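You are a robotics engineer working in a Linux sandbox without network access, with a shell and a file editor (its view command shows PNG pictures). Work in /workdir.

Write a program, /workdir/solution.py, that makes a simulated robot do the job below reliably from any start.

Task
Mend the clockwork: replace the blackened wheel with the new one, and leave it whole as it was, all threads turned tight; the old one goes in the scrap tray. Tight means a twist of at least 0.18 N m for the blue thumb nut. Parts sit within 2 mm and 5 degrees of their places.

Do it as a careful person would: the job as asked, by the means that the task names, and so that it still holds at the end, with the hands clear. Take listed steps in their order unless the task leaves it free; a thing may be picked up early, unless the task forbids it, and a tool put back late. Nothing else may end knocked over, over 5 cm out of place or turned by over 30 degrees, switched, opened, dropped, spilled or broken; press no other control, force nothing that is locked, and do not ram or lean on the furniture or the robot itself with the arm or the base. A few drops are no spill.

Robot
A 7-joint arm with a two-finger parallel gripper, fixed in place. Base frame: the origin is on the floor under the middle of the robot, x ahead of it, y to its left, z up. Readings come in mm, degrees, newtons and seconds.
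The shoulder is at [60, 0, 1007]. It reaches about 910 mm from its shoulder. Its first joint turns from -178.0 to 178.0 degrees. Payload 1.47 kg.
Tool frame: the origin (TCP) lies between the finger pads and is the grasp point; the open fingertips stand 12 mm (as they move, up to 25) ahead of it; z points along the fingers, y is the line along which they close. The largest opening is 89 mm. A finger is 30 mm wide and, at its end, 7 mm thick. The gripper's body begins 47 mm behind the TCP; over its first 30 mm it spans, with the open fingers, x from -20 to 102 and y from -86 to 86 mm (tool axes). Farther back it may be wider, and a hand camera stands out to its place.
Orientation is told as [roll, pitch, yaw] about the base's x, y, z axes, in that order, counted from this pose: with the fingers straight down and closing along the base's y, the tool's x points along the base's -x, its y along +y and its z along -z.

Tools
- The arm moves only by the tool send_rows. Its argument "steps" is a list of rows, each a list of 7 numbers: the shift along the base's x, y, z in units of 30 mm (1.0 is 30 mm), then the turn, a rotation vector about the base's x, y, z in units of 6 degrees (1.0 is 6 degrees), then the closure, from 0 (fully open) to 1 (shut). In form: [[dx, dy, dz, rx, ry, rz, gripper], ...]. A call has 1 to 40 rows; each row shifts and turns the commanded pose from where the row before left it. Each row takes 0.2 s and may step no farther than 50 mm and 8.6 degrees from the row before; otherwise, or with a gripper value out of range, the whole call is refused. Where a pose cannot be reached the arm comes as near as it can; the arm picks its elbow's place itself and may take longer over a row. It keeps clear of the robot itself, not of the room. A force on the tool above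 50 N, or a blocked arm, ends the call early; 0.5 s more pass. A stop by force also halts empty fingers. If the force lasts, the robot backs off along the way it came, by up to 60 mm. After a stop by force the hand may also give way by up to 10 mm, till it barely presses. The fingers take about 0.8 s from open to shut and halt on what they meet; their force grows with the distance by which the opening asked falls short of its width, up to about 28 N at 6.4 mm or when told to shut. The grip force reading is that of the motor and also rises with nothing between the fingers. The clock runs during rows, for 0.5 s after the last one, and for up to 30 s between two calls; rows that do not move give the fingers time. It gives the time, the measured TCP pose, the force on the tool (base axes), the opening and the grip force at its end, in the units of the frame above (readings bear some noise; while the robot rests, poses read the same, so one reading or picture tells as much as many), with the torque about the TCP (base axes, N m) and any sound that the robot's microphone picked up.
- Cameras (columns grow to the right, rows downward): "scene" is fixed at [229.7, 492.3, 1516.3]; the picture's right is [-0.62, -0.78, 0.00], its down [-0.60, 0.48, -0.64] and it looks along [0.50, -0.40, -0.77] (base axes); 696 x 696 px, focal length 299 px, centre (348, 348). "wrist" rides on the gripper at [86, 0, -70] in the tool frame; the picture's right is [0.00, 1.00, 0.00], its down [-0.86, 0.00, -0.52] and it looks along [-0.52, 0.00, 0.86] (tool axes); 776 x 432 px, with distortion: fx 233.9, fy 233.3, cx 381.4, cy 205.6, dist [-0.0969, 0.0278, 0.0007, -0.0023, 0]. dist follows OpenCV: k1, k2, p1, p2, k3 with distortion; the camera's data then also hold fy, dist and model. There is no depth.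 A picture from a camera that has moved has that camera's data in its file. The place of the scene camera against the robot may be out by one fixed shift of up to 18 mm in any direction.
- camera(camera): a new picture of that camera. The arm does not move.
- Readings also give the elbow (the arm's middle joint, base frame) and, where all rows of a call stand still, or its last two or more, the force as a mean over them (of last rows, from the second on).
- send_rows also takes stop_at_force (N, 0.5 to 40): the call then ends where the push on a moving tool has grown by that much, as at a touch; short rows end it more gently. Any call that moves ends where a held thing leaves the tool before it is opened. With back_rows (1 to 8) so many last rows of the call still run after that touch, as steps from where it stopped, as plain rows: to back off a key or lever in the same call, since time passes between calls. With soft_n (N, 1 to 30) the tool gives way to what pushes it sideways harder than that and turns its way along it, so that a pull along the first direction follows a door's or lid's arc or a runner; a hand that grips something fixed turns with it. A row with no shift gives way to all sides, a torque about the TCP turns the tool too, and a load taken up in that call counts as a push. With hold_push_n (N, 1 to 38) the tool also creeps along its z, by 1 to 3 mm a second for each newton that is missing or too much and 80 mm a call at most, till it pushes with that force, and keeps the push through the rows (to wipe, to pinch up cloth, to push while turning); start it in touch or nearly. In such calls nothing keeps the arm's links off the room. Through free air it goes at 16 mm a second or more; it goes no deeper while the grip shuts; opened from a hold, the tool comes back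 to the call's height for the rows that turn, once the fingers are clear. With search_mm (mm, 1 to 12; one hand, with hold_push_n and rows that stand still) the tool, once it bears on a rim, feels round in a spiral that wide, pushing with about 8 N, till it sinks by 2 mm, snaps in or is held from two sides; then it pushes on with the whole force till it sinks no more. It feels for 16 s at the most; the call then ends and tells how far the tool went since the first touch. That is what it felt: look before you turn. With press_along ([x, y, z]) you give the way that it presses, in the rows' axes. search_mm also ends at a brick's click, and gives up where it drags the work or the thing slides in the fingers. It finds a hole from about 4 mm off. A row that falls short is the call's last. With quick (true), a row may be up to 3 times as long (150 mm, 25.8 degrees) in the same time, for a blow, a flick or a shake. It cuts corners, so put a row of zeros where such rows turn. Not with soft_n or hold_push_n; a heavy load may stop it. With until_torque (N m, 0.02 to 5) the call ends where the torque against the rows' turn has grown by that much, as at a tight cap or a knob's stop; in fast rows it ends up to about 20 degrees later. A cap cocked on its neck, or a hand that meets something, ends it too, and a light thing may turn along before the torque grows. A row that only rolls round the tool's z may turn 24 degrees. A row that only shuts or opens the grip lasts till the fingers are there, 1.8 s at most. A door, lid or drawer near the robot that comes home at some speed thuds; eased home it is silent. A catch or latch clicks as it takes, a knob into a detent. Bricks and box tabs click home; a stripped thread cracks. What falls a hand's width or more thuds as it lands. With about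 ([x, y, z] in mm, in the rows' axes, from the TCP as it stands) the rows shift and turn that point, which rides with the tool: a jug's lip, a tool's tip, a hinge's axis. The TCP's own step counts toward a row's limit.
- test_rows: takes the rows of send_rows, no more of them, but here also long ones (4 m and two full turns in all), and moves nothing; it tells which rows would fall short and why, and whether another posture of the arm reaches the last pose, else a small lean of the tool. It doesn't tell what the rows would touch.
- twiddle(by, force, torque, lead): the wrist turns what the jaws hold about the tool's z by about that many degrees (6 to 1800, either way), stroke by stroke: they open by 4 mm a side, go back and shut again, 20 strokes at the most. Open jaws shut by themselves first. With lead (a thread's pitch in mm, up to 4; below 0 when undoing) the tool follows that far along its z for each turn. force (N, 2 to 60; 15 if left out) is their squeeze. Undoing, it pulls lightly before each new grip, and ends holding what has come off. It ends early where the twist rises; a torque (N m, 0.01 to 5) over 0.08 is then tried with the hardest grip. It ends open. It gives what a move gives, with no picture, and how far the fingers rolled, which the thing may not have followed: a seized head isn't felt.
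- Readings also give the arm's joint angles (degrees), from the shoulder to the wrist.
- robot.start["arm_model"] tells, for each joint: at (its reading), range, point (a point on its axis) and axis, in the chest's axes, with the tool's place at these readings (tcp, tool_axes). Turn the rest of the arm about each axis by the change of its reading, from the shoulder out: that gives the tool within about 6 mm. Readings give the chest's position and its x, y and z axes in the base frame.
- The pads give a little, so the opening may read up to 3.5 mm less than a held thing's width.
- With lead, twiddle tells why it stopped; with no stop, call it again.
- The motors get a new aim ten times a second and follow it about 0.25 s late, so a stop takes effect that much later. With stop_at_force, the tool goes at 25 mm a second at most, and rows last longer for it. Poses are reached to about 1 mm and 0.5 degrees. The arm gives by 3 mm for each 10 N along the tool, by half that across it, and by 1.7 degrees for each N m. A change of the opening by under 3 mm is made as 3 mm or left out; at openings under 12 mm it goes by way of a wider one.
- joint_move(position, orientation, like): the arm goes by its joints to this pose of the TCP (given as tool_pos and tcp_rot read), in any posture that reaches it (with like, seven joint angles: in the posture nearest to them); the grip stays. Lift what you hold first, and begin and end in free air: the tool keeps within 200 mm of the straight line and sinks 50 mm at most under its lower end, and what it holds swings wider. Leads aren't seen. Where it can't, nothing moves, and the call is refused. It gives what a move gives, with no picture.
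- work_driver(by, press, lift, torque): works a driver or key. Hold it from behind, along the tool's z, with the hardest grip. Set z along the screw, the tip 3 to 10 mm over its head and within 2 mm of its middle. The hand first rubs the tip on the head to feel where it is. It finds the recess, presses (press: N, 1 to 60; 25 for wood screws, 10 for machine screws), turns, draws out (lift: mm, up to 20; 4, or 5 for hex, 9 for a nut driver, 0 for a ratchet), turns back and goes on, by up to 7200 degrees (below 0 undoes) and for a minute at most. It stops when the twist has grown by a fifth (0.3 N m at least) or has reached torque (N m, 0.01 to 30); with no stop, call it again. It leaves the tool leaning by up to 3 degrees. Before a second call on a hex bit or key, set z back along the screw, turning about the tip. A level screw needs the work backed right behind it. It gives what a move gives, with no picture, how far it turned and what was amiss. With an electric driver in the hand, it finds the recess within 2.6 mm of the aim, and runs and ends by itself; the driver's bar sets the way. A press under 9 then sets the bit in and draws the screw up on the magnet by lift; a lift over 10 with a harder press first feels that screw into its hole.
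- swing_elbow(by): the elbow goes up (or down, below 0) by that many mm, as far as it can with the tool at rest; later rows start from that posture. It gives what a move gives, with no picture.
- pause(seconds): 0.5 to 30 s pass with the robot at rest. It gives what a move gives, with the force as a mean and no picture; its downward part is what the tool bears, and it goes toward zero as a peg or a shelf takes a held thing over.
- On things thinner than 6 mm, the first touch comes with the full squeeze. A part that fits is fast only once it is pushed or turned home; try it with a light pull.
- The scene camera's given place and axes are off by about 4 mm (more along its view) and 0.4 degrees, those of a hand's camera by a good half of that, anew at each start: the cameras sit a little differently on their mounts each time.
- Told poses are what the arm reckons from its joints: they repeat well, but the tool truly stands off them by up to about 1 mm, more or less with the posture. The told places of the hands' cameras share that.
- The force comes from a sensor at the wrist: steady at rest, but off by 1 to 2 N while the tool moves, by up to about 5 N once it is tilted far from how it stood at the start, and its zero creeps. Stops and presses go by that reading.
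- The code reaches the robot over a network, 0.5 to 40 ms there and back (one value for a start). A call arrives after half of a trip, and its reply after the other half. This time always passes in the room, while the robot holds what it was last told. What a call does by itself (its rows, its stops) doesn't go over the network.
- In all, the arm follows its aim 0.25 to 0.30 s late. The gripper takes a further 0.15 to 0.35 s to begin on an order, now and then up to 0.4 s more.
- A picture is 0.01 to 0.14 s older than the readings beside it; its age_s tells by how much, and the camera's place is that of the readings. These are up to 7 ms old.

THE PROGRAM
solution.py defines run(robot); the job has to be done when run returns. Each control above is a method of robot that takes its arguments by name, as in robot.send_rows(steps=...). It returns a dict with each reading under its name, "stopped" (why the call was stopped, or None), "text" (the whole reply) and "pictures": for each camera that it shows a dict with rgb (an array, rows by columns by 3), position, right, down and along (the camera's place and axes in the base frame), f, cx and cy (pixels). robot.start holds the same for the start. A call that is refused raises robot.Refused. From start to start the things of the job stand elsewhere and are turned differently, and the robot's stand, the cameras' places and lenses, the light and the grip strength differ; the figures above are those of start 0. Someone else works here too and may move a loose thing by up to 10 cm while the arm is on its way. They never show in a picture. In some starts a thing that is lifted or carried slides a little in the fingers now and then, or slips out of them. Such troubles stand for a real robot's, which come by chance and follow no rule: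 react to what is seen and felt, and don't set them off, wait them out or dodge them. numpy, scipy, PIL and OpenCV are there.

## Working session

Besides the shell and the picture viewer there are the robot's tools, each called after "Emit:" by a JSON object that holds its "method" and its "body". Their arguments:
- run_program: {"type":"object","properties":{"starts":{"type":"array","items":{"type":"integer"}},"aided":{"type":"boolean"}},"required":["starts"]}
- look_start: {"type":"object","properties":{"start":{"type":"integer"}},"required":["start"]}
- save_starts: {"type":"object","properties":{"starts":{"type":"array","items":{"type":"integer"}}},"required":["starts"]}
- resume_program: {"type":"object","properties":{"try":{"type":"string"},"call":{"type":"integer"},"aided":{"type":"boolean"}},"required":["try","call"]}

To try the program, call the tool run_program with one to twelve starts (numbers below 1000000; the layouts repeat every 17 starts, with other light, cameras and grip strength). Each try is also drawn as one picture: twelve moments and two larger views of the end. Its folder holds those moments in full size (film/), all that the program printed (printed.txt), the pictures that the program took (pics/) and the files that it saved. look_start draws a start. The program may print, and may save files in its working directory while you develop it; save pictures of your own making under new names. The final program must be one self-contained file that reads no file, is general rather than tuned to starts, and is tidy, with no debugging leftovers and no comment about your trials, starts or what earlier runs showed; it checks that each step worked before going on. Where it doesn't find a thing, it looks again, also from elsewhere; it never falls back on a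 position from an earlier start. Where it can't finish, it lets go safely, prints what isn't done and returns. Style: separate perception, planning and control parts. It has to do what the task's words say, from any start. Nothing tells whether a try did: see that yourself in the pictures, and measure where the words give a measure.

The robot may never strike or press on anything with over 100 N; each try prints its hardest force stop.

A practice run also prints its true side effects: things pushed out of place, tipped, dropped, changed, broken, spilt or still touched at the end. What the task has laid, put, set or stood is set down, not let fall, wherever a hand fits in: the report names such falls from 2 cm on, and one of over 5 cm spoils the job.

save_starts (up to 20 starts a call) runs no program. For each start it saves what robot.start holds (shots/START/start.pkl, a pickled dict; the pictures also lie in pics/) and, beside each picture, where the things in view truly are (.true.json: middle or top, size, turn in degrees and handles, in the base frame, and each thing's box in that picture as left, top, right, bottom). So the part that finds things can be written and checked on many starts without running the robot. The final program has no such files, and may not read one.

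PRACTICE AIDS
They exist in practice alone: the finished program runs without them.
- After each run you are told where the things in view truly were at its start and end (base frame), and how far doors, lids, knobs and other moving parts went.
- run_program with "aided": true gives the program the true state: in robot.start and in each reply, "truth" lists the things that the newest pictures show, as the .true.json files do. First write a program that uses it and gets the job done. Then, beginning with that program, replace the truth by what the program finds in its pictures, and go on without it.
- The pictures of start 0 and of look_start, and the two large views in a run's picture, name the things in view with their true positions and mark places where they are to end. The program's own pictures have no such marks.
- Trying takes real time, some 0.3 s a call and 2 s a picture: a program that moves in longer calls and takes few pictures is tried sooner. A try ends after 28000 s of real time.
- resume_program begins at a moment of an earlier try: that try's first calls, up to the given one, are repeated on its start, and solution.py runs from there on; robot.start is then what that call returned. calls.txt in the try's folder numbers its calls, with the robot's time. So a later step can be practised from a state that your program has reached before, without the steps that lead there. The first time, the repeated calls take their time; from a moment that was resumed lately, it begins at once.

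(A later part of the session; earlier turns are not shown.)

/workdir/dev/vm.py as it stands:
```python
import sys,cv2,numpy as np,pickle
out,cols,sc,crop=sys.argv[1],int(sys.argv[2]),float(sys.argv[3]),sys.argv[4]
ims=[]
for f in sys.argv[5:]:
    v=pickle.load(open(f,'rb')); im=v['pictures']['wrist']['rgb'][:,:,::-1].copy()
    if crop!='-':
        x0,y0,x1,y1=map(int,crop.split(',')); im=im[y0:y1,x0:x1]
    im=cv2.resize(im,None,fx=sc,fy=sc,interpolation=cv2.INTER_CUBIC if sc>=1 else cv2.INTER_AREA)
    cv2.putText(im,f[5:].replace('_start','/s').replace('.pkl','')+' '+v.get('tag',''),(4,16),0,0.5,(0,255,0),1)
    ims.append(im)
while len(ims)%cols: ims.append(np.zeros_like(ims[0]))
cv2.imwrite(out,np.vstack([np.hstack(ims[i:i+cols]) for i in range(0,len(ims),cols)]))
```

```bash
cd /workdir/runs; f(){ sed -E 's/the commanded pose.*//; s/stopped in row/row/; s/T \[[^]]*\]//' | grep -v "extra" | cut -c1-170; }; echo ==0; grep -n "snap 44" 010_start0/log.txt;  awk '/snap 43/{p=1} p' 010_start0/log.txt | head -24 | f; echo ==6; awk '/snap 39/{p=1} p' 010_start6/log.txt | grep -v ^fine | head -18 | f; cd ..; python3 dev/vm.py dev/a.png 3 1.6 220,60,560,330 runs/010_start0/v04{4,5,6}.pkl runs/010_start6/v04{1,2,3}.pkl
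```

```text
==0
244:snap 44 silver near
snap 43 copper in
   TRUTH copper third wheel [612.0, 175.0, 821.0] -51.0 1 [806.0, 837.0]
grip24 t 350.0 [612.5, 175.2, 851.4] [0.3, -0.2, -50.6] F [0.12, -0.17, 0.62]  op 24.3 0.0  
go[612.5 175.2 905. ] t 350.9 [612.3, 175.3, 905.4] [0.4, -0.2, -50.6] F [0.1, -0.4, 0.4]  op 24.3 0.1  
grip24 t 351.7 [612.3, 175.4, 905.0] [0.3, -0.2, -50.6] F [0.21, -0.34, 0.51]  op 24.3 0.0  
go[502.6 424.  905. ] t 354.5 [502.8, 422.7, 905.6] [0.0, 0.1, -45.1] F [0.3, 0.2, 0.1]  op 24.3 0.1  
go[502.6 424.  848.1] t 355.7 [502.3, 424.5, 847.6] [0.0, 0.1, -45.1] F [0.4, -0.3, 0.5]  op 24.3 0.2  
snap 44 silver near
go[502.6 424.  826.1] t 357.3 [503.2, 424.1, 825.8] [-0.1, 0.1, -45.1] F [-0.1, -0.2, 0.4]  op 24.3 0.1  
fine t 358.1 [503.1, 424.1, 825.6] [0.1, -0.5, -44.6] F [0.0, -0.5, 0.5]  op 24.3 0.1  
fine t 359.0 [501.8, 423.6, 826.9] [0.0, 0.0, -45.1] F [0.1, -0.5, 0.5]  op 24.3 0.0  
fine t 359.8 [502.4, 424.5, 825.5] [0.0, 0.0, -45.1] F [0.2, 0.1, 0.5]  op 24.3 0.1  
fine t 361.4 [502.2, 424.5, 825.5] [0.0, 0.0, -45.1] F [0.0, -0.5, 0.7]  op 24.3 0.1  
grip0 t 362.6 [502.2, 424.7, 826.5] [0.0, 0.0, -45.1] F [-0.13, -0.34, 0.71]  op 0.0 22.2  
snap 45 silver gripped
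go[502.2 424.7 836.5] t 363.8 [502.0, 424.5, 836.1] [0.0, 0.1, -45.1] F [0.0, -0.2, 0.1]  op 0.0 22.5  
snap 46 silver lifted
   TRUTH silver escape wheel [521.0, 483.0, 795.0] -29.0 53 [762.0, 827.0]
go[502.6 424.  905. ] t 364.9 [503.3, 423.9, 905.1] [0.0, 0.0, -45.1] F [0.1, -0.2, 0.6]  op 0.0 22.6  
go[632.9 150.1 905. ] t 366.9 [631.9, 151.1, 904.7] [0.0, 0.2, -50.5] F [0.2, 0.5, 0.2]  op 0.0 23.2  
go[632.9 150.1 897.2] t 367.7 [633.5, 149.1, 897.0] [-0.1, 0.0, -51.1] F [0.8, -0.2, 0.9]  op 0.0 22.8  
go[632.9 150.1 893.2] t 368.5 [633.4, 150.5, 893.0] [-0.1, -0.3, -51.1] F [0.2, -0.3, 0.4]  op 0.0 22.7  
fine t 369.3 [631.8, 149.8, 893.8] [-0.1, -0.3, -50.6] F [0.2, 0.0, 0.4]  op 0.0 22.8  
fine t 370.1 [632.9, 150.1, 893.2] [-0.2, 0.2, -51.1] F [0.1, -0.4, 0.6]  op 0.0 22.9  
==6
snap 39 new in
   TRUTH new wheel [600.0, 206.0, 821.0] -8.0 1 [806.0, 837.0]
grip24 t 320.4 [600.1, 206.8, 850.8] [1.5, 0.6, -94.2] F [0.34, 0.25, 0.28]  op 23.6 0.1  
go[600.1 206.8 905. ] t 321.3 [600.0, 206.2, 904.3] [1.4, 0.6, -94.2] F [0.3, -0.2, -0.2]  op 23.6 0.1  
grip24 t 322.1 [600.3, 206.4, 904.9] [1.5, 0.6, -94.2] F [0.14, 0.11, 0.14]  op 23.6 0.1  
go[294.2 371.7 905. ] t 325.1 [293.8, 371.6, 904.8] [-0.1, -0.2, -45.0] F [0.3, 0.0, 0.2]  op 23.6 0.0  
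go[294.2 371.7 850.1] t 326.2 [294.7, 372.2, 850.6] [0.0, 0.2, -45.0] F [0.2, -0.1, 0.2]  op 23.6 0.0  
snap 40 copper near
go[294.2 371.7 828.1] t 328.6 [293.4, 371.6, 828.2] [0.0, 0.2, -45.0] F [0.3, 0.0, 0.3]  op 23.6 0.1  
grip0 t 333.1 [294.0, 371.1, 828.1] [0.2, -0.3, -45.0] F [0.22, 0.02, 0.12]  op 11.2 28.3  
snap 41 copper gripped
go[294.  371.1 838.1] t 334.3 [293.6, 371.2, 837.6] [0.2, -0.2, -45.0] F [0.2, 0.0, -0.5]  op 11.2 28.0  
snap 42 copper lifted
   TRUTH copper third wheel [293.0, 372.0, 805.0] -45.0 1 [789.0, 820.0]
go[294.2 371.7 905. ] t 335.3 [294.4, 371.3, 905.3] [-0.1, 0.1, -45.1] F [0.5, 0.1, -0.3]  op 11.2 27.8  
go[599.  174.8 905. ] t 338.0 [599.2, 174.6, 905.3] [0.3, -0.3, -93.8] F [0.3, 0.1, -0.5]  op 11.2 28.0  
go[599.  174.8 896.3] t 338.7 [598.6, 175.4, 896.8] [-0.4, -0.5, -94.2] F [0.3, 0.1, -0.3]  op 11.2 27.5  
go[599.  174.8 892.3] t 339.5 [598.9, 174.7, 892.6] [0.1, -0.3, -94.3] F [-1.1, -0.7, 1.2]  op 11.2 28.1  
```

View /workdir/dev/a.png

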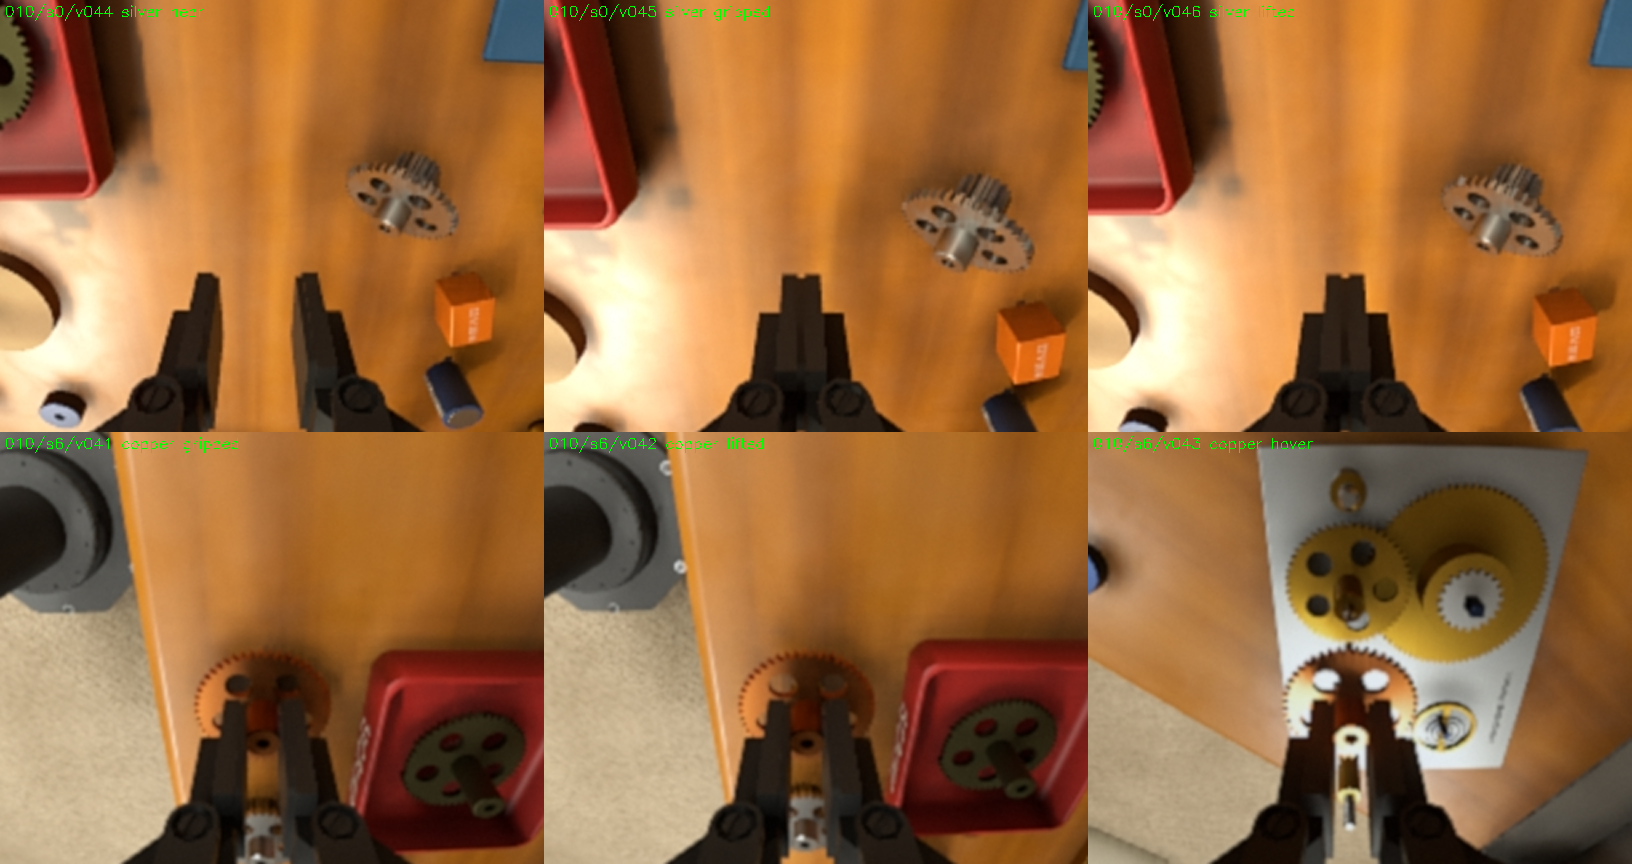

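```bash
cd /workdir; ls; ls dev runs; cat dev/lib1.py; cat dev/geo.py
```

```text
dev
pics
runs
shots
solution.py
start0
dev:
a.png
b.png
geo.py
lib0.py
lib1.py
m0.png
m1.png
m2.png
mont.py
p.sh
t1.py
vm.py

runs:
002_start0
003_start9
004_start0
005_start0
006_start2
007_start0
008_start0
009_start0
009_start13
009_start2
009_start3
009_start6
009_start9
010_start0
010_start4
010_start6
010_start8
import numpy as np, pickle, json
from scipy.spatial.transform import Rotation as Rot
R0=np.diag([-1.,1.,-1.])
def rot_of(rpy): return Rot.from_euler('xyz',rpy,degrees=True).as_matrix()@R0
def rpy_of(R): return Rot.from_matrix(R@R0.T).as_euler('xyz',degrees=True)
def down(yaw): return rot_of([0,0,yaw])
LOG=open('log.txt','w',buffering=1)
def log(*a): print(*a,file=LOG)
class Stop(Exception): pass
class Arm:
    def __init__(s,robot):
        s.r=robot; s.last=robot.start; s.g=max(0.0,1-s.last['opening']/88.7) if s.last['finger_force']<5 else 1.0; s.n=0
        s.sync()
    def sync(s):
        s.p=np.array(s.last['tool_pos'],float); s.R=rot_of(s.last['tcp_rot'])
    def call(s,name,tag='',**kw):
        r=s.last=getattr(s.r,name)(**kw); s.sync()
        log(tag or name,'t',r['time'],r['tool_pos'],r['tcp_rot'],'F',r.get('mean force',r['force']),'T',r['ft_torque'],'op',r['opening'],r['finger_force'],(r['stopped'] or '')[:150],r.get('sound',''))
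        extra=[k for k in r if k not in ('stopped','text','time','tool_pos','tcp_rot','force','mean force','ft_torque','opening','finger_force','joint angles','elbow','chest position','chest axes','truth','pictures',"joints allow a turn about the tool's z of")]
        if extra: log('   extra',{k:r[k] for k in extra})
        return r
    def rows(s,rows,tag='rows',**kw):
        return s.call('send_rows',tag,steps=[[float(x) for x in r] for r in rows],**kw)
    def go(s,p,R=None,step=45,astep=8,rest=0,must=True,**kw):
        p=np.array(p,float); R=s.R if R is None else R
        d=p-s.p; rv=Rot.from_matrix(R@s.R.T).as_rotvec(degrees=True)
        n=int(max(1,np.ceil(np.linalg.norm(d)/step),np.ceil(np.linalg.norm(rv)/astep)))
        r=s.rows([[*(d/n/30),*(rv/n/6),s.g]]*n+[[0]*6+[s.g]]*rest,'go%s'%p.round(1),**kw)
        if must and (r['stopped'] or np.linalg.norm(s.p-p)>5): raise Stop('go')
        return r
    def fine(s,p,R,tol=0.35,n=4):
        for i in range(n):
            d=p-s.p; rv=Rot.from_matrix(R@s.R.T).as_rotvec(degrees=True)
            if np.linalg.norm(d[:2])<tol and abs(d[2])<1 and np.linalg.norm(rv)<0.3: break
            s.rows([[*(d*0.8/30),*(rv*0.8/6),s.g]],'fine')
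    def grip(s,mm):
        s.g=float(np.clip(1-mm/88.7,0,1))
        return s.rows([[0.]*6+[s.g]],'grip%g'%mm)
    def snap(s,tag='',name=None):
        r=dict(s.r.camera(camera='wrist')); r['tag']=tag; r['pose']=s.last['tool_pos'],s.last['tcp_rot'],s.last['opening']
        pickle.dump(r,open('v%03d.pkl'%s.n,'wb')); log('snap',s.n,tag); s.n+=1
        for t in r.get('truth',[]):
            if name and name in t['name']: log('   TRUTH',t['name'],t['centre'],t['yaw'],t['tilt'],t['foot_top_z'])
        return r
import numpy as np,cv2,json,pickle
def load(png):
    c=json.load(open(png[:-4]+'.json')); c['rgb']=cv2.imread(png)[:,:,::-1].copy()
    for k in ('position','right','down','along'): c[k]=np.array(c[k],float)
    return c
def project(c,P):
    P=np.asarray(P,float); d=P-c['position']
    z=d@c['along']; x=d@c['right']/z; y=d@c['down']/z
    ok=z>1
    if 'dist' in c:
        k1,k2,p1,p2,k3=c['dist']; r2=x*x+y*y; s=1+k1*r2+k2*r2*r2+k3*r2**3
        x,y=x*s+2*p1*x*y+p2*(r2+2*x*x), y*s+p1*(r2+2*y*y)+2*p2*x*y
    u=c['f']*x+c['cx']; v=c.get('fy',c['f'])*y+c['cy']
    return np.stack([np.where(ok,u,-1e4),np.where(ok,v,-1e4)],-1)
def ortho(c,o,ex,ey,xr,yr,z,res):
    xs=np.arange(xr[0],xr[1],res); ys=np.arange(yr[1],yr[0],-res)
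    X,Y=np.meshgrid(xs,ys)
    P=np.dstack([o[0]+X*ex[0]+Y*ey[0],o[1]+X*ex[1]+Y*ey[1],np.full(X.shape,z)])
    uv=project(c,P).astype(np.float32)
    return cv2.remap(c['rgb'],uv[...,0],uv[...,1],cv2.INTER_CUBIC)
```

```bash
cd /workdir; sed -n '/^def run/,$p' solution.py; cat dev/vm.py dev/mont.py dev/p.sh
```

```text
def run(robot):
    a=Arm(robot)
    try: job(a,robot)
    except Stop as e: print('STOP',e); a.snap('stop')
import sys,cv2,numpy as np,pickle
out,cols,sc,crop=sys.argv[1],int(sys.argv[2]),float(sys.argv[3]),sys.argv[4]
ims=[]
for f in sys.argv[5:]:
    v=pickle.load(open(f,'rb')); im=v['pictures']['wrist']['rgb'][:,:,::-1].copy()
    if crop!='-':
        x0,y0,x1,y1=map(int,crop.split(',')); im=im[y0:y1,x0:x1]
    im=cv2.resize(im,None,fx=sc,fy=sc,interpolation=cv2.INTER_CUBIC if sc>=1 else cv2.INTER_AREA)
    cv2.putText(im,f[5:].replace('_start','/s').replace('.pkl','')+' '+v.get('tag',''),(4,16),0,0.5,(0,255,0),1)
    ims.append(im)
while len(ims)%cols: ims.append(np.zeros_like(ims[0]))
cv2.imwrite(out,np.vstack([np.hstack(ims[i:i+cols]) for i in range(0,len(ims),cols)]))
import sys,cv2,numpy as np
# usage: mont.py out cols scale crop(x0,y0,x1,y1 or -) files...
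out,cols,sc,crop=sys.argv[1],int(sys.argv[2]),float(sys.argv[3]),sys.argv[4]
ims=[]
for f in sys.argv[5:]:
    im=cv2.imread(f)
    if crop!='-':
        x0,y0,x1,y1=map(int,crop.split(',')); im=im[y0:y1,x0:x1]
    im=cv2.resize(im,None,fx=sc,fy=sc,interpolation=cv2.INTER_CUBIC if sc>=1 else cv2.INTER_AREA)
    cv2.putText(im,f.split('/')[-1][:12],(4,16),0,0.5,(0,255,0),1)
    ims.append(im)
h=max(i.shape[0] for i in ims); w=max(i.shape[1] for i in ims)
ims=[cv2.copyMakeBorder(i,0,h-i.shape[0],0,w-i.shape[1],0) for i in ims]
while len(ims)%cols: ims.append(np.zeros_like(ims[0]))
cv2.imwrite(out,np.vstack([np.hstack(ims[i:i+cols]) for i in range(0,len(ims),cols)]))
#!/bin/bash
# compact view of a printed.txt
grep -v '^   T' $1/printed.txt | sed -E 's/\| joint angles[^|]*//; s/send_rows \{\} => //; s/\| force: \[[^]]*\] \| mean force/| mf/; s/tool_pos: //; s/tcp_rot: //; s/ft_torque/tq/; s/finger_force/ff/; s/time: /t/' | cut -c1-${2:-260}
```

```bash
cd /workdir; sed -n '45,200p' solution.py; cat runs/010_start0/log.txt | grep -n -i -E "snap|TRUTH" | sed -n 1,140p | cut -c1-160
```

```text
def V(xy,z): return np.array([xy[0],xy[1],z],float)
def unscrew(a,xy):
    az=np.degrees(np.arctan2(xy[1],xy[0]-60)); y0=az-159
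    a.grip(35); a.go(V(xy,905),down(az-87)); 
    a.go(V(xy,872),down(az-87),step=10,stop_at_force=6); a.fine(V(xy,872),down(az-87)); a.snap('around nut')
    a.rows([[0,0,0,0,0,-4,a.g]]*3)
    og=a.g
    a.rows([[0]*6+[1]]); a.rows([[0,0,0,0,0,0.5,1]]*2,'break'); a.rows([[0,0,0,0,0,1,1]]*3+[[0,0,0,0,0,4,1]]*5,'break2')
    stroke=[[0]*6+[og]]+[[0,0,0,0,0,-4,og]]*6+[[0]*6+[1]]+[[0,0,0.4/6/30,0,0,4,1]]*6
    for k in range(10):
        a.rows(stroke*2,'strokes')
        if k>=6:
            z=a.p[2]
            r=a.rows([[0,0,3/30,0,0,0,1]]*3,'pull',stop_at_force=5)
            if a.p[2]>z+7: a.g=1; return a.p.copy(),a.R.copy()
    raise Stop('nut')
def put(a,xy,yaw,z,opening,tag):
    a.go(V(xy,max(a.p[2],900)),down(yaw))
    a.go(V(xy,z+10),down(yaw),rest=1); a.snap(tag+' carried')
    a.go(V(xy,z-8),step=1.5,stop_at_force=2.5,must=False)
    at=a.p.copy(),a.R.copy()
    a.grip(opening)
    a.go(V(xy,z+35),rest=1); a.snap(tag+' left',tag[:3])
    a.go(V(xy,905))
    return at
def take(a,xy,yaw,z,opening,tag,lift=25):
    a.grip(opening)
    a.go(V(xy,905),down(yaw))
    a.go(V(xy,z+22),down(yaw),rest=1); a.snap(tag+' near')
    a.go(V(xy,z),step=5,stop_at_force=4); a.fine(V(xy,z),down(yaw))
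    a.grip(0); a.snap(tag+' gripped')
    at=a.p.copy(),a.R.copy()
    a.go(a.p+[0,0,lift],step=4,stop_at_force=12); a.snap(tag+' lifted',tag[:3])
    a.go(V(xy,905))
    return at
def fit(a,at,hover,tag,opening=None,extra=3):
    p,R=at
    a.go(V(p,905),R); a.go(p+[0,0,hover+4],R); a.go(p+[0,0,hover],R); a.fine(p+[0,0,hover],R); a.snap(tag+' hover')
    a.go(p-[0,0,extra],R,step=1.5,stop_at_force=3,must=False)
    if a.p[2]>p[2]+1.5:
        a.snap(tag+' stuck',tag[:3])
        r=a.rows([[0]*6+[1]]*10,'search',hold_push_n=8,search_mm=3); log(r['text'])
        if a.p[2]>p[2]+1.5: a.go(V(a.p,p[2]-extra),step=1.5,stop_at_force=6,must=False)
    a.snap(tag+' in',tag[:3])
    if a.p[2]>p[2]+2.5: raise Stop('fit '+tag)
    if opening:
        a.grip(opening); a.go(V(a.p,905))
def screw(a,xy):
    az=np.degrees(np.arctan2(xy[1],xy[0]-60)); og=1-35/88.7
    for k in range(22):
        r=a.rows([[0,0,-0.4/6/30,0,0,-4,1]]*6,'turn',until_torque=0.08)
        if r['stopped']: break
        a.rows([[0]*6+[og]]+[[0,0,0,0,0,4,og]]*6+[[0]*6+[1]],'back')
        if k in (0,3,12): a.snap('screwing','nut')
    for k in range(10):
        r=a.rows([[0,0,0,0,0,-0.5,1]]+[[0]*6+[1]]*2,'tighten')
        if abs(r['ft_torque'][2])>0.24: break
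    a.grip(35); a.go(V(a.p,905)); a.snap('tight','nut')
def job(a,robot):
    T=robot.start['truth']
    b=[t for t in T if t['name']=='brass bridge'][0]; Y=b['yaw']
    c=np.mean([t['centre'][:2] for t in T if t['name'].split()[0] in('brass','copper','blue')],0)
    ax=np.array([np.cos(np.radians(Y)),np.sin(np.radians(Y))])
    tr=np.array([t for t in T if t['name']=='clock scrap'][0]['top'][:2])
    nw=np.array([t for t in T if t['name']=='new wheel'][0]['centre'][:2])
    B=lambda u,v: tr+np.array([u+v,v-u])/2**.5
    if Y==-51: spots=[B(200,-20),B(200,-80),B(330,-85),B(80,100),B(10,100)]
    elif Y==-38: spots=[B(200,50),B(200,110),B(50,100),B(40,-85),B(-30,-85)]
    else: spots=[B(200,-70),B(190,100),B(50,100),B(40,-85),B(-30,-85)]
    a.call('joint_move',position=[560,150,1050],orientation=[0,0,-80],like=[15,20,0,80,0,80,-90])
    nuts=[]
    for s,spot in zip((-72,72),spots):
        off=unscrew(a,c+s*ax); a.go(a.p+[0,0,10],step=4,stop_at_force=6); a.snap('nut lifted','nut')
        nuts.append((off,put(a,spot,-45,806,36,'nut')))
    br=take(a,c,Y,862,30,'bridge',22); brp=put(a,spots[2],-45,805,30,'bridge')
    a.grip(88.7)
    for y in (-20,-85,-140):
        a.go(V(c,900),down(y),astep=23,rest=1) if y!=-20 else a.go(V(c,900),down(y),rest=1); a.snap('open clock')
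    a.go(V(c,905),down(Y))
    si=take(a,c+32*ax,Y,852,24,'silver',32); sip=put(a,spots[3],-45,826,24,'silver')
    co=take(a,c,Y,852,24,'copper',42); cop=put(a,spots[4],-45,826,24,'copper')
    bl=take(a,c-32*ax,Y,852,24,'black',42); put(a,tr,-45,830,24,'black')
    a.grip(88.7)
    for y in (-20,-85,-140):
        a.go(V(c,890),down(y),rest=1); a.snap('bare')
    a.go(V(c,905),down(Y))
    take(a,nw,-45,826,24,'new',10); fit(a,bl,41,'new',24)
    take(a,cop[0],-45,cop[0][2],24,'copper',10); fit(a,co,41,'copper',24)
    take(a,sip[0],-45,sip[0][2],24,'silver',10); fit(a,si,41,'silver',24)
    take(a,brp[0],-45,brp[0][2],30,'bridge',10); fit(a,br,21,'bridge',30)
    for (off,park),s in zip(nuts,(-72,72)):
        take(a,park[0],-45,park[0][2],36,'nut',10)
        fit(a,(V(off[0],park[0][2]+71.5),off[1]),7,'nut')
        screw(a,off[0])
def run(robot):
    a=Arm(robot)
    try: job(a,robot)
    except Stop as e: print('STOP',e); a.snap('stop')
9:snap 0 around nut
26:snap 1 nut lifted
27:   TRUTH blue thumb nut [567.0, 230.0, 877.0] -140.0 0 [870.0, 883.0]
28:   TRUTH blue thumb nut [658.0, 119.0, 851.0] -51.0 0 [845.0, 858.0]
31:snap 2 nut carried
36:snap 3 nut left
37:   TRUTH blue thumb nut [502.0, 254.0, 786.0] 166.0 0 [780.0, 793.0]
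38:   TRUTH blue thumb nut [658.0, 119.0, 851.0] -51.0 0 [845.0, 858.0]
47:snap 4 around nut
61:snap 5 nut lifted
62:   TRUTH blue thumb nut [502.0, 254.0, 786.0] 166.0 0 [780.0, 793.0]
63:   TRUTH blue thumb nut [658.0, 119.0, 877.0] -47.0 0 [870.0, 883.0]
66:snap 6 nut carried
71:snap 7 nut left
72:   TRUTH blue thumb nut [502.0, 254.0, 786.0] 166.0 0 [780.0, 793.0]
73:   TRUTH blue thumb nut [460.0, 212.0, 786.0] -88.0 0 [780.0, 793.0]
78:snap 8 bridge near
85:snap 9 bridge gripped
87:snap 10 bridge lifted
88:   TRUTH brass bridge [613.0, 175.0, 863.0] -51.0 0 [859.0, 867.0]
92:snap 11 bridge carried
97:snap 12 bridge left
98:   TRUTH brass bridge [548.0, 116.0, 784.0] -45.0 0 [780.0, 788.0]
102:snap 13 open clock
104:snap 14 open clock
106:snap 15 open clock
111:snap 16 silver near
118:snap 17 silver gripped
120:snap 18 silver lifted
121:   TRUTH silver escape wheel [632.0, 150.0, 853.0] -51.0 0 [838.0, 868.0]
125:snap 19 silver carried
130:snap 20 silver left
131:   TRUTH silver escape wheel [503.0, 424.0, 795.0] -45.0 0 [780.0, 810.0]
136:snap 21 copper near
141:snap 22 copper gripped
143:snap 23 copper lifted
144:   TRUTH copper third wheel [612.0, 175.0, 863.0] -51.0 0 [848.0, 878.0]
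148:snap 24 copper carried
153:snap 25 copper left
154:   TRUTH copper third wheel [453.0, 474.0, 795.0] -45.0 0 [780.0, 810.0]
159:snap 26 black near
166:snap 27 black gripped
168:snap 28 black lifted
169:   TRUTH blackened wheel [592.0, 199.0, 864.0] -51.0 0 [848.0, 879.0]
173:snap 29 black carried
178:snap 30 black left
179:   TRUTH blackened wheel [375.0, 409.0, 799.0] -45.0 0 [784.0, 814.0]
183:snap 31 bare
185:snap 32 bare
187:snap 33 bare
192:snap 34 new near
196:snap 35 new gripped
198:snap 36 new lifted
199:   TRUTH new wheel [541.0, 354.0, 805.0] 154.0 1 [790.0, 821.0]
208:snap 37 new hover
211:snap 38 new in
212:   TRUTH new wheel [592.0, 200.0, 821.0] 148.0 1 [806.0, 837.0]
218:snap 39 copper near
222:snap 40 copper gripped
224:snap 41 copper lifted
225:   TRUTH copper third wheel [453.0, 475.0, 805.0] -45.0 1 [790.0, 820.0]
234:snap 42 copper hover
237:snap 43 copper in
238:   TRUTH copper third wheel [612.0, 175.0, 821.0] -51.0 1 [806.0, 837.0]
244:snap 44 silver near
251:snap 45 silver gripped
253:snap 46 silver lifted
254:   TRUTH silver escape wheel [521.0, 483.0, 795.0] -29.0 53 [762.0, 827.0]
263:snap 47 silver hover
266:snap 48 silver stuck
267:   TRUTH silver escape wheel [521.0, 483.0, 795.0] -29.0 53 [762.0, 827.0]
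287:snap 49 silver in
288:   TRUTH silver escape wheel [521.0, 483.0, 795.0] -29.0 53 [762.0, 827.0]
289:snap 50 stop
```

View /workdir/start0/pics/000_scene.png

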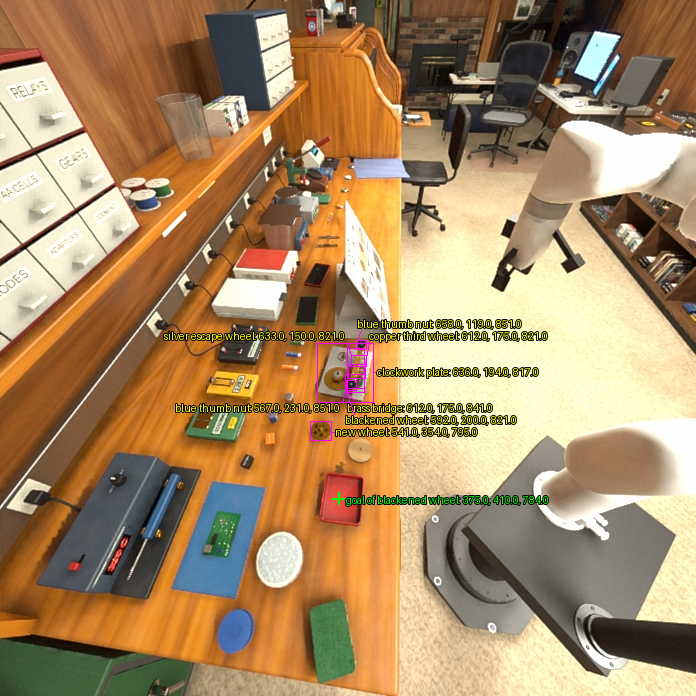

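```bash
cd /workdir; python dev/vm.py dev/m0.png 2 1 - runs/009_start0/v00{0,1,2,3,4,5,6,7}.pkl
```

```text
(no output)
```

View /workdir/dev/m0.png

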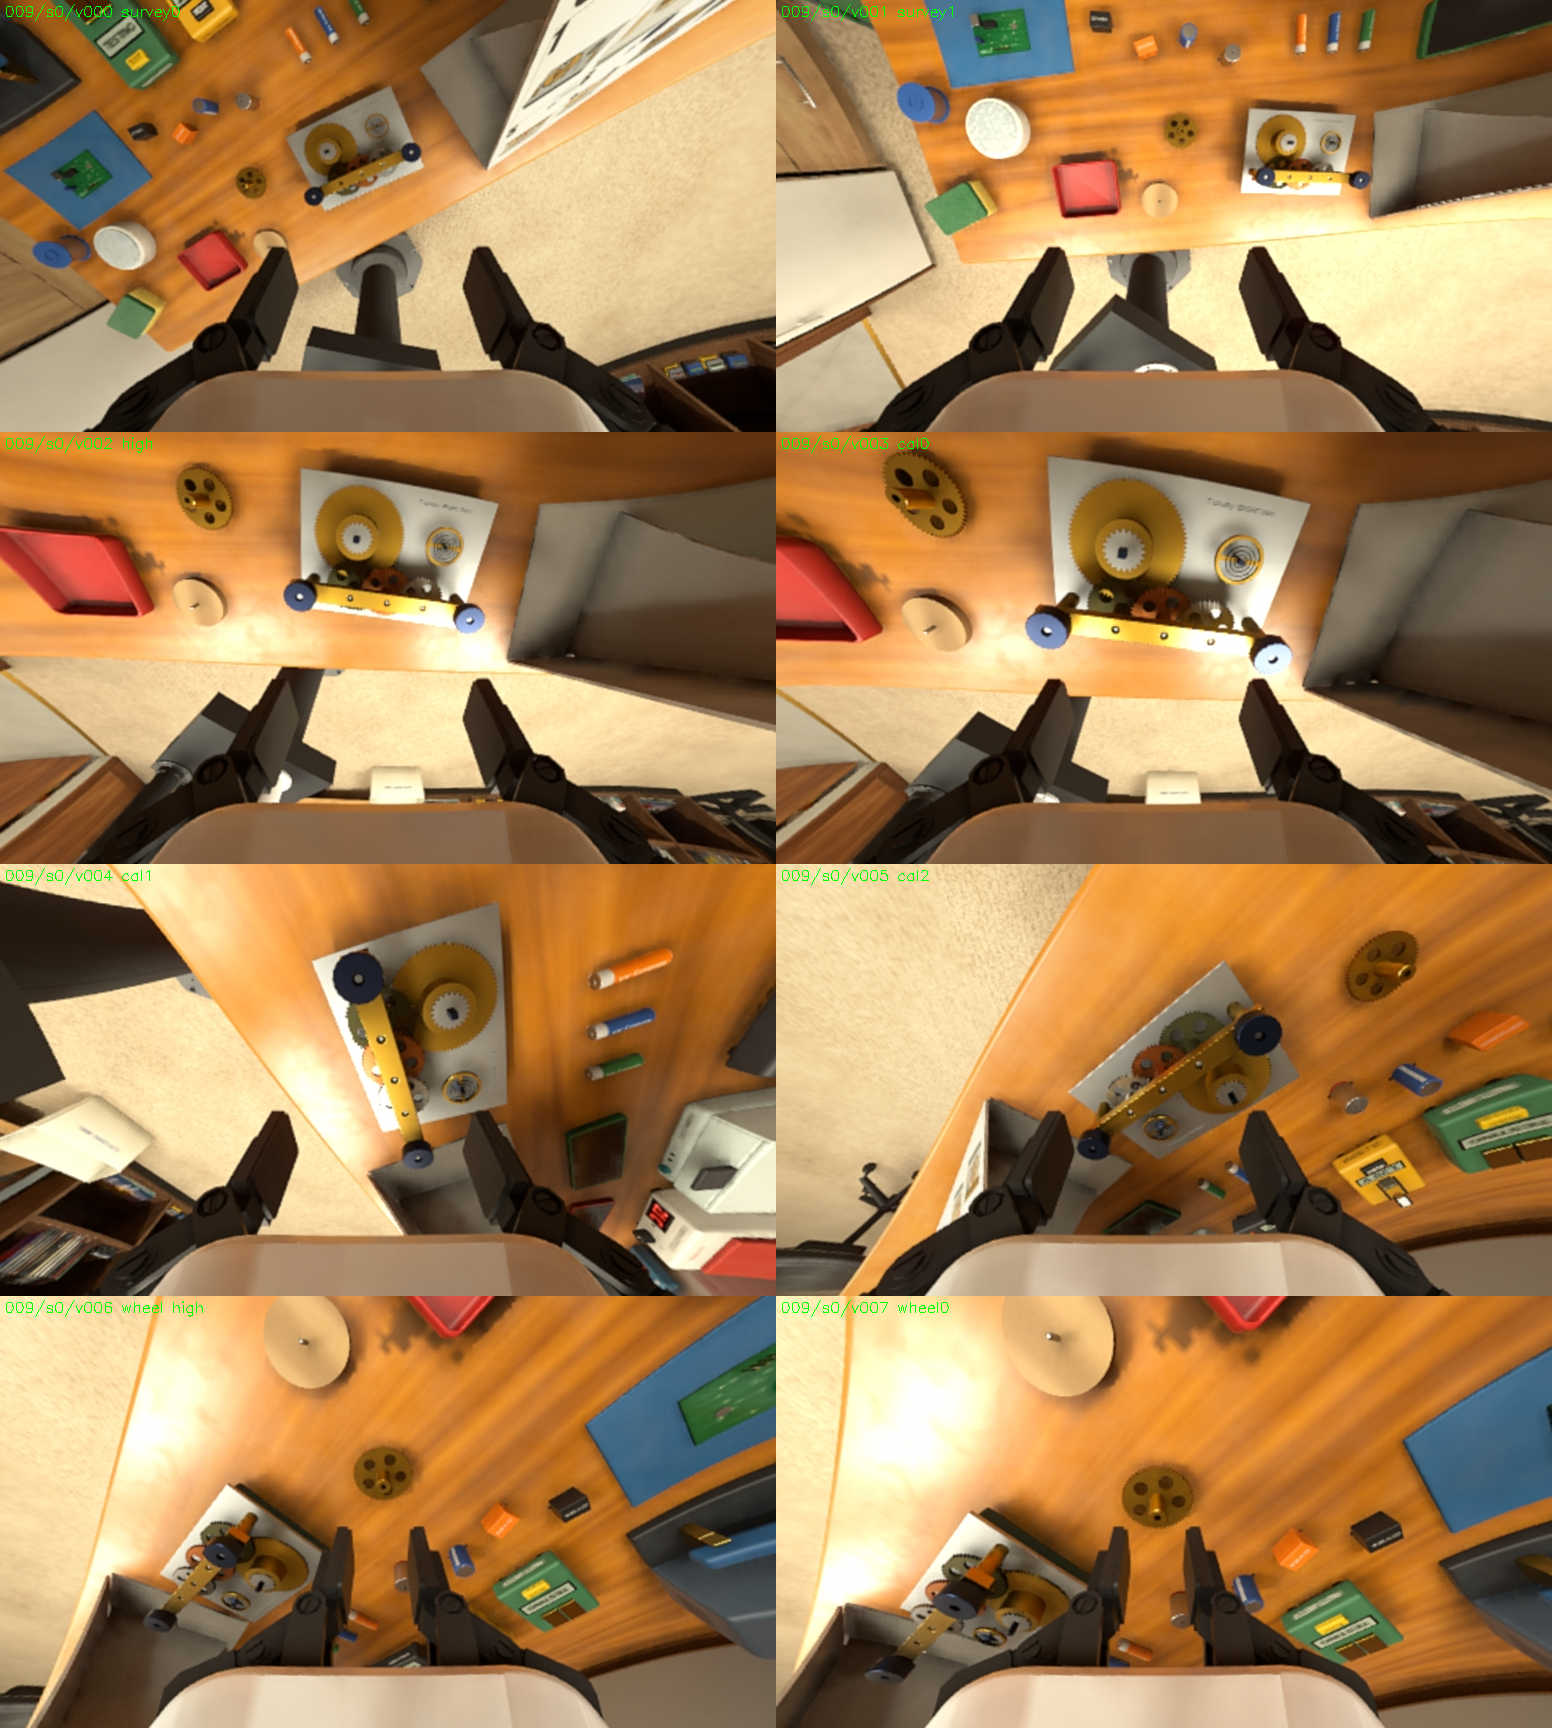

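```bash
cd /workdir; python dev/vm.py dev/m0.png 4 1.6 240,40,540,300 runs/010_start8/v0{00,01,03,08,10,13,16,17,18,19,20,21,26,31,34,35,37,38,52,57}.pkl
```

```text
(no output)
```

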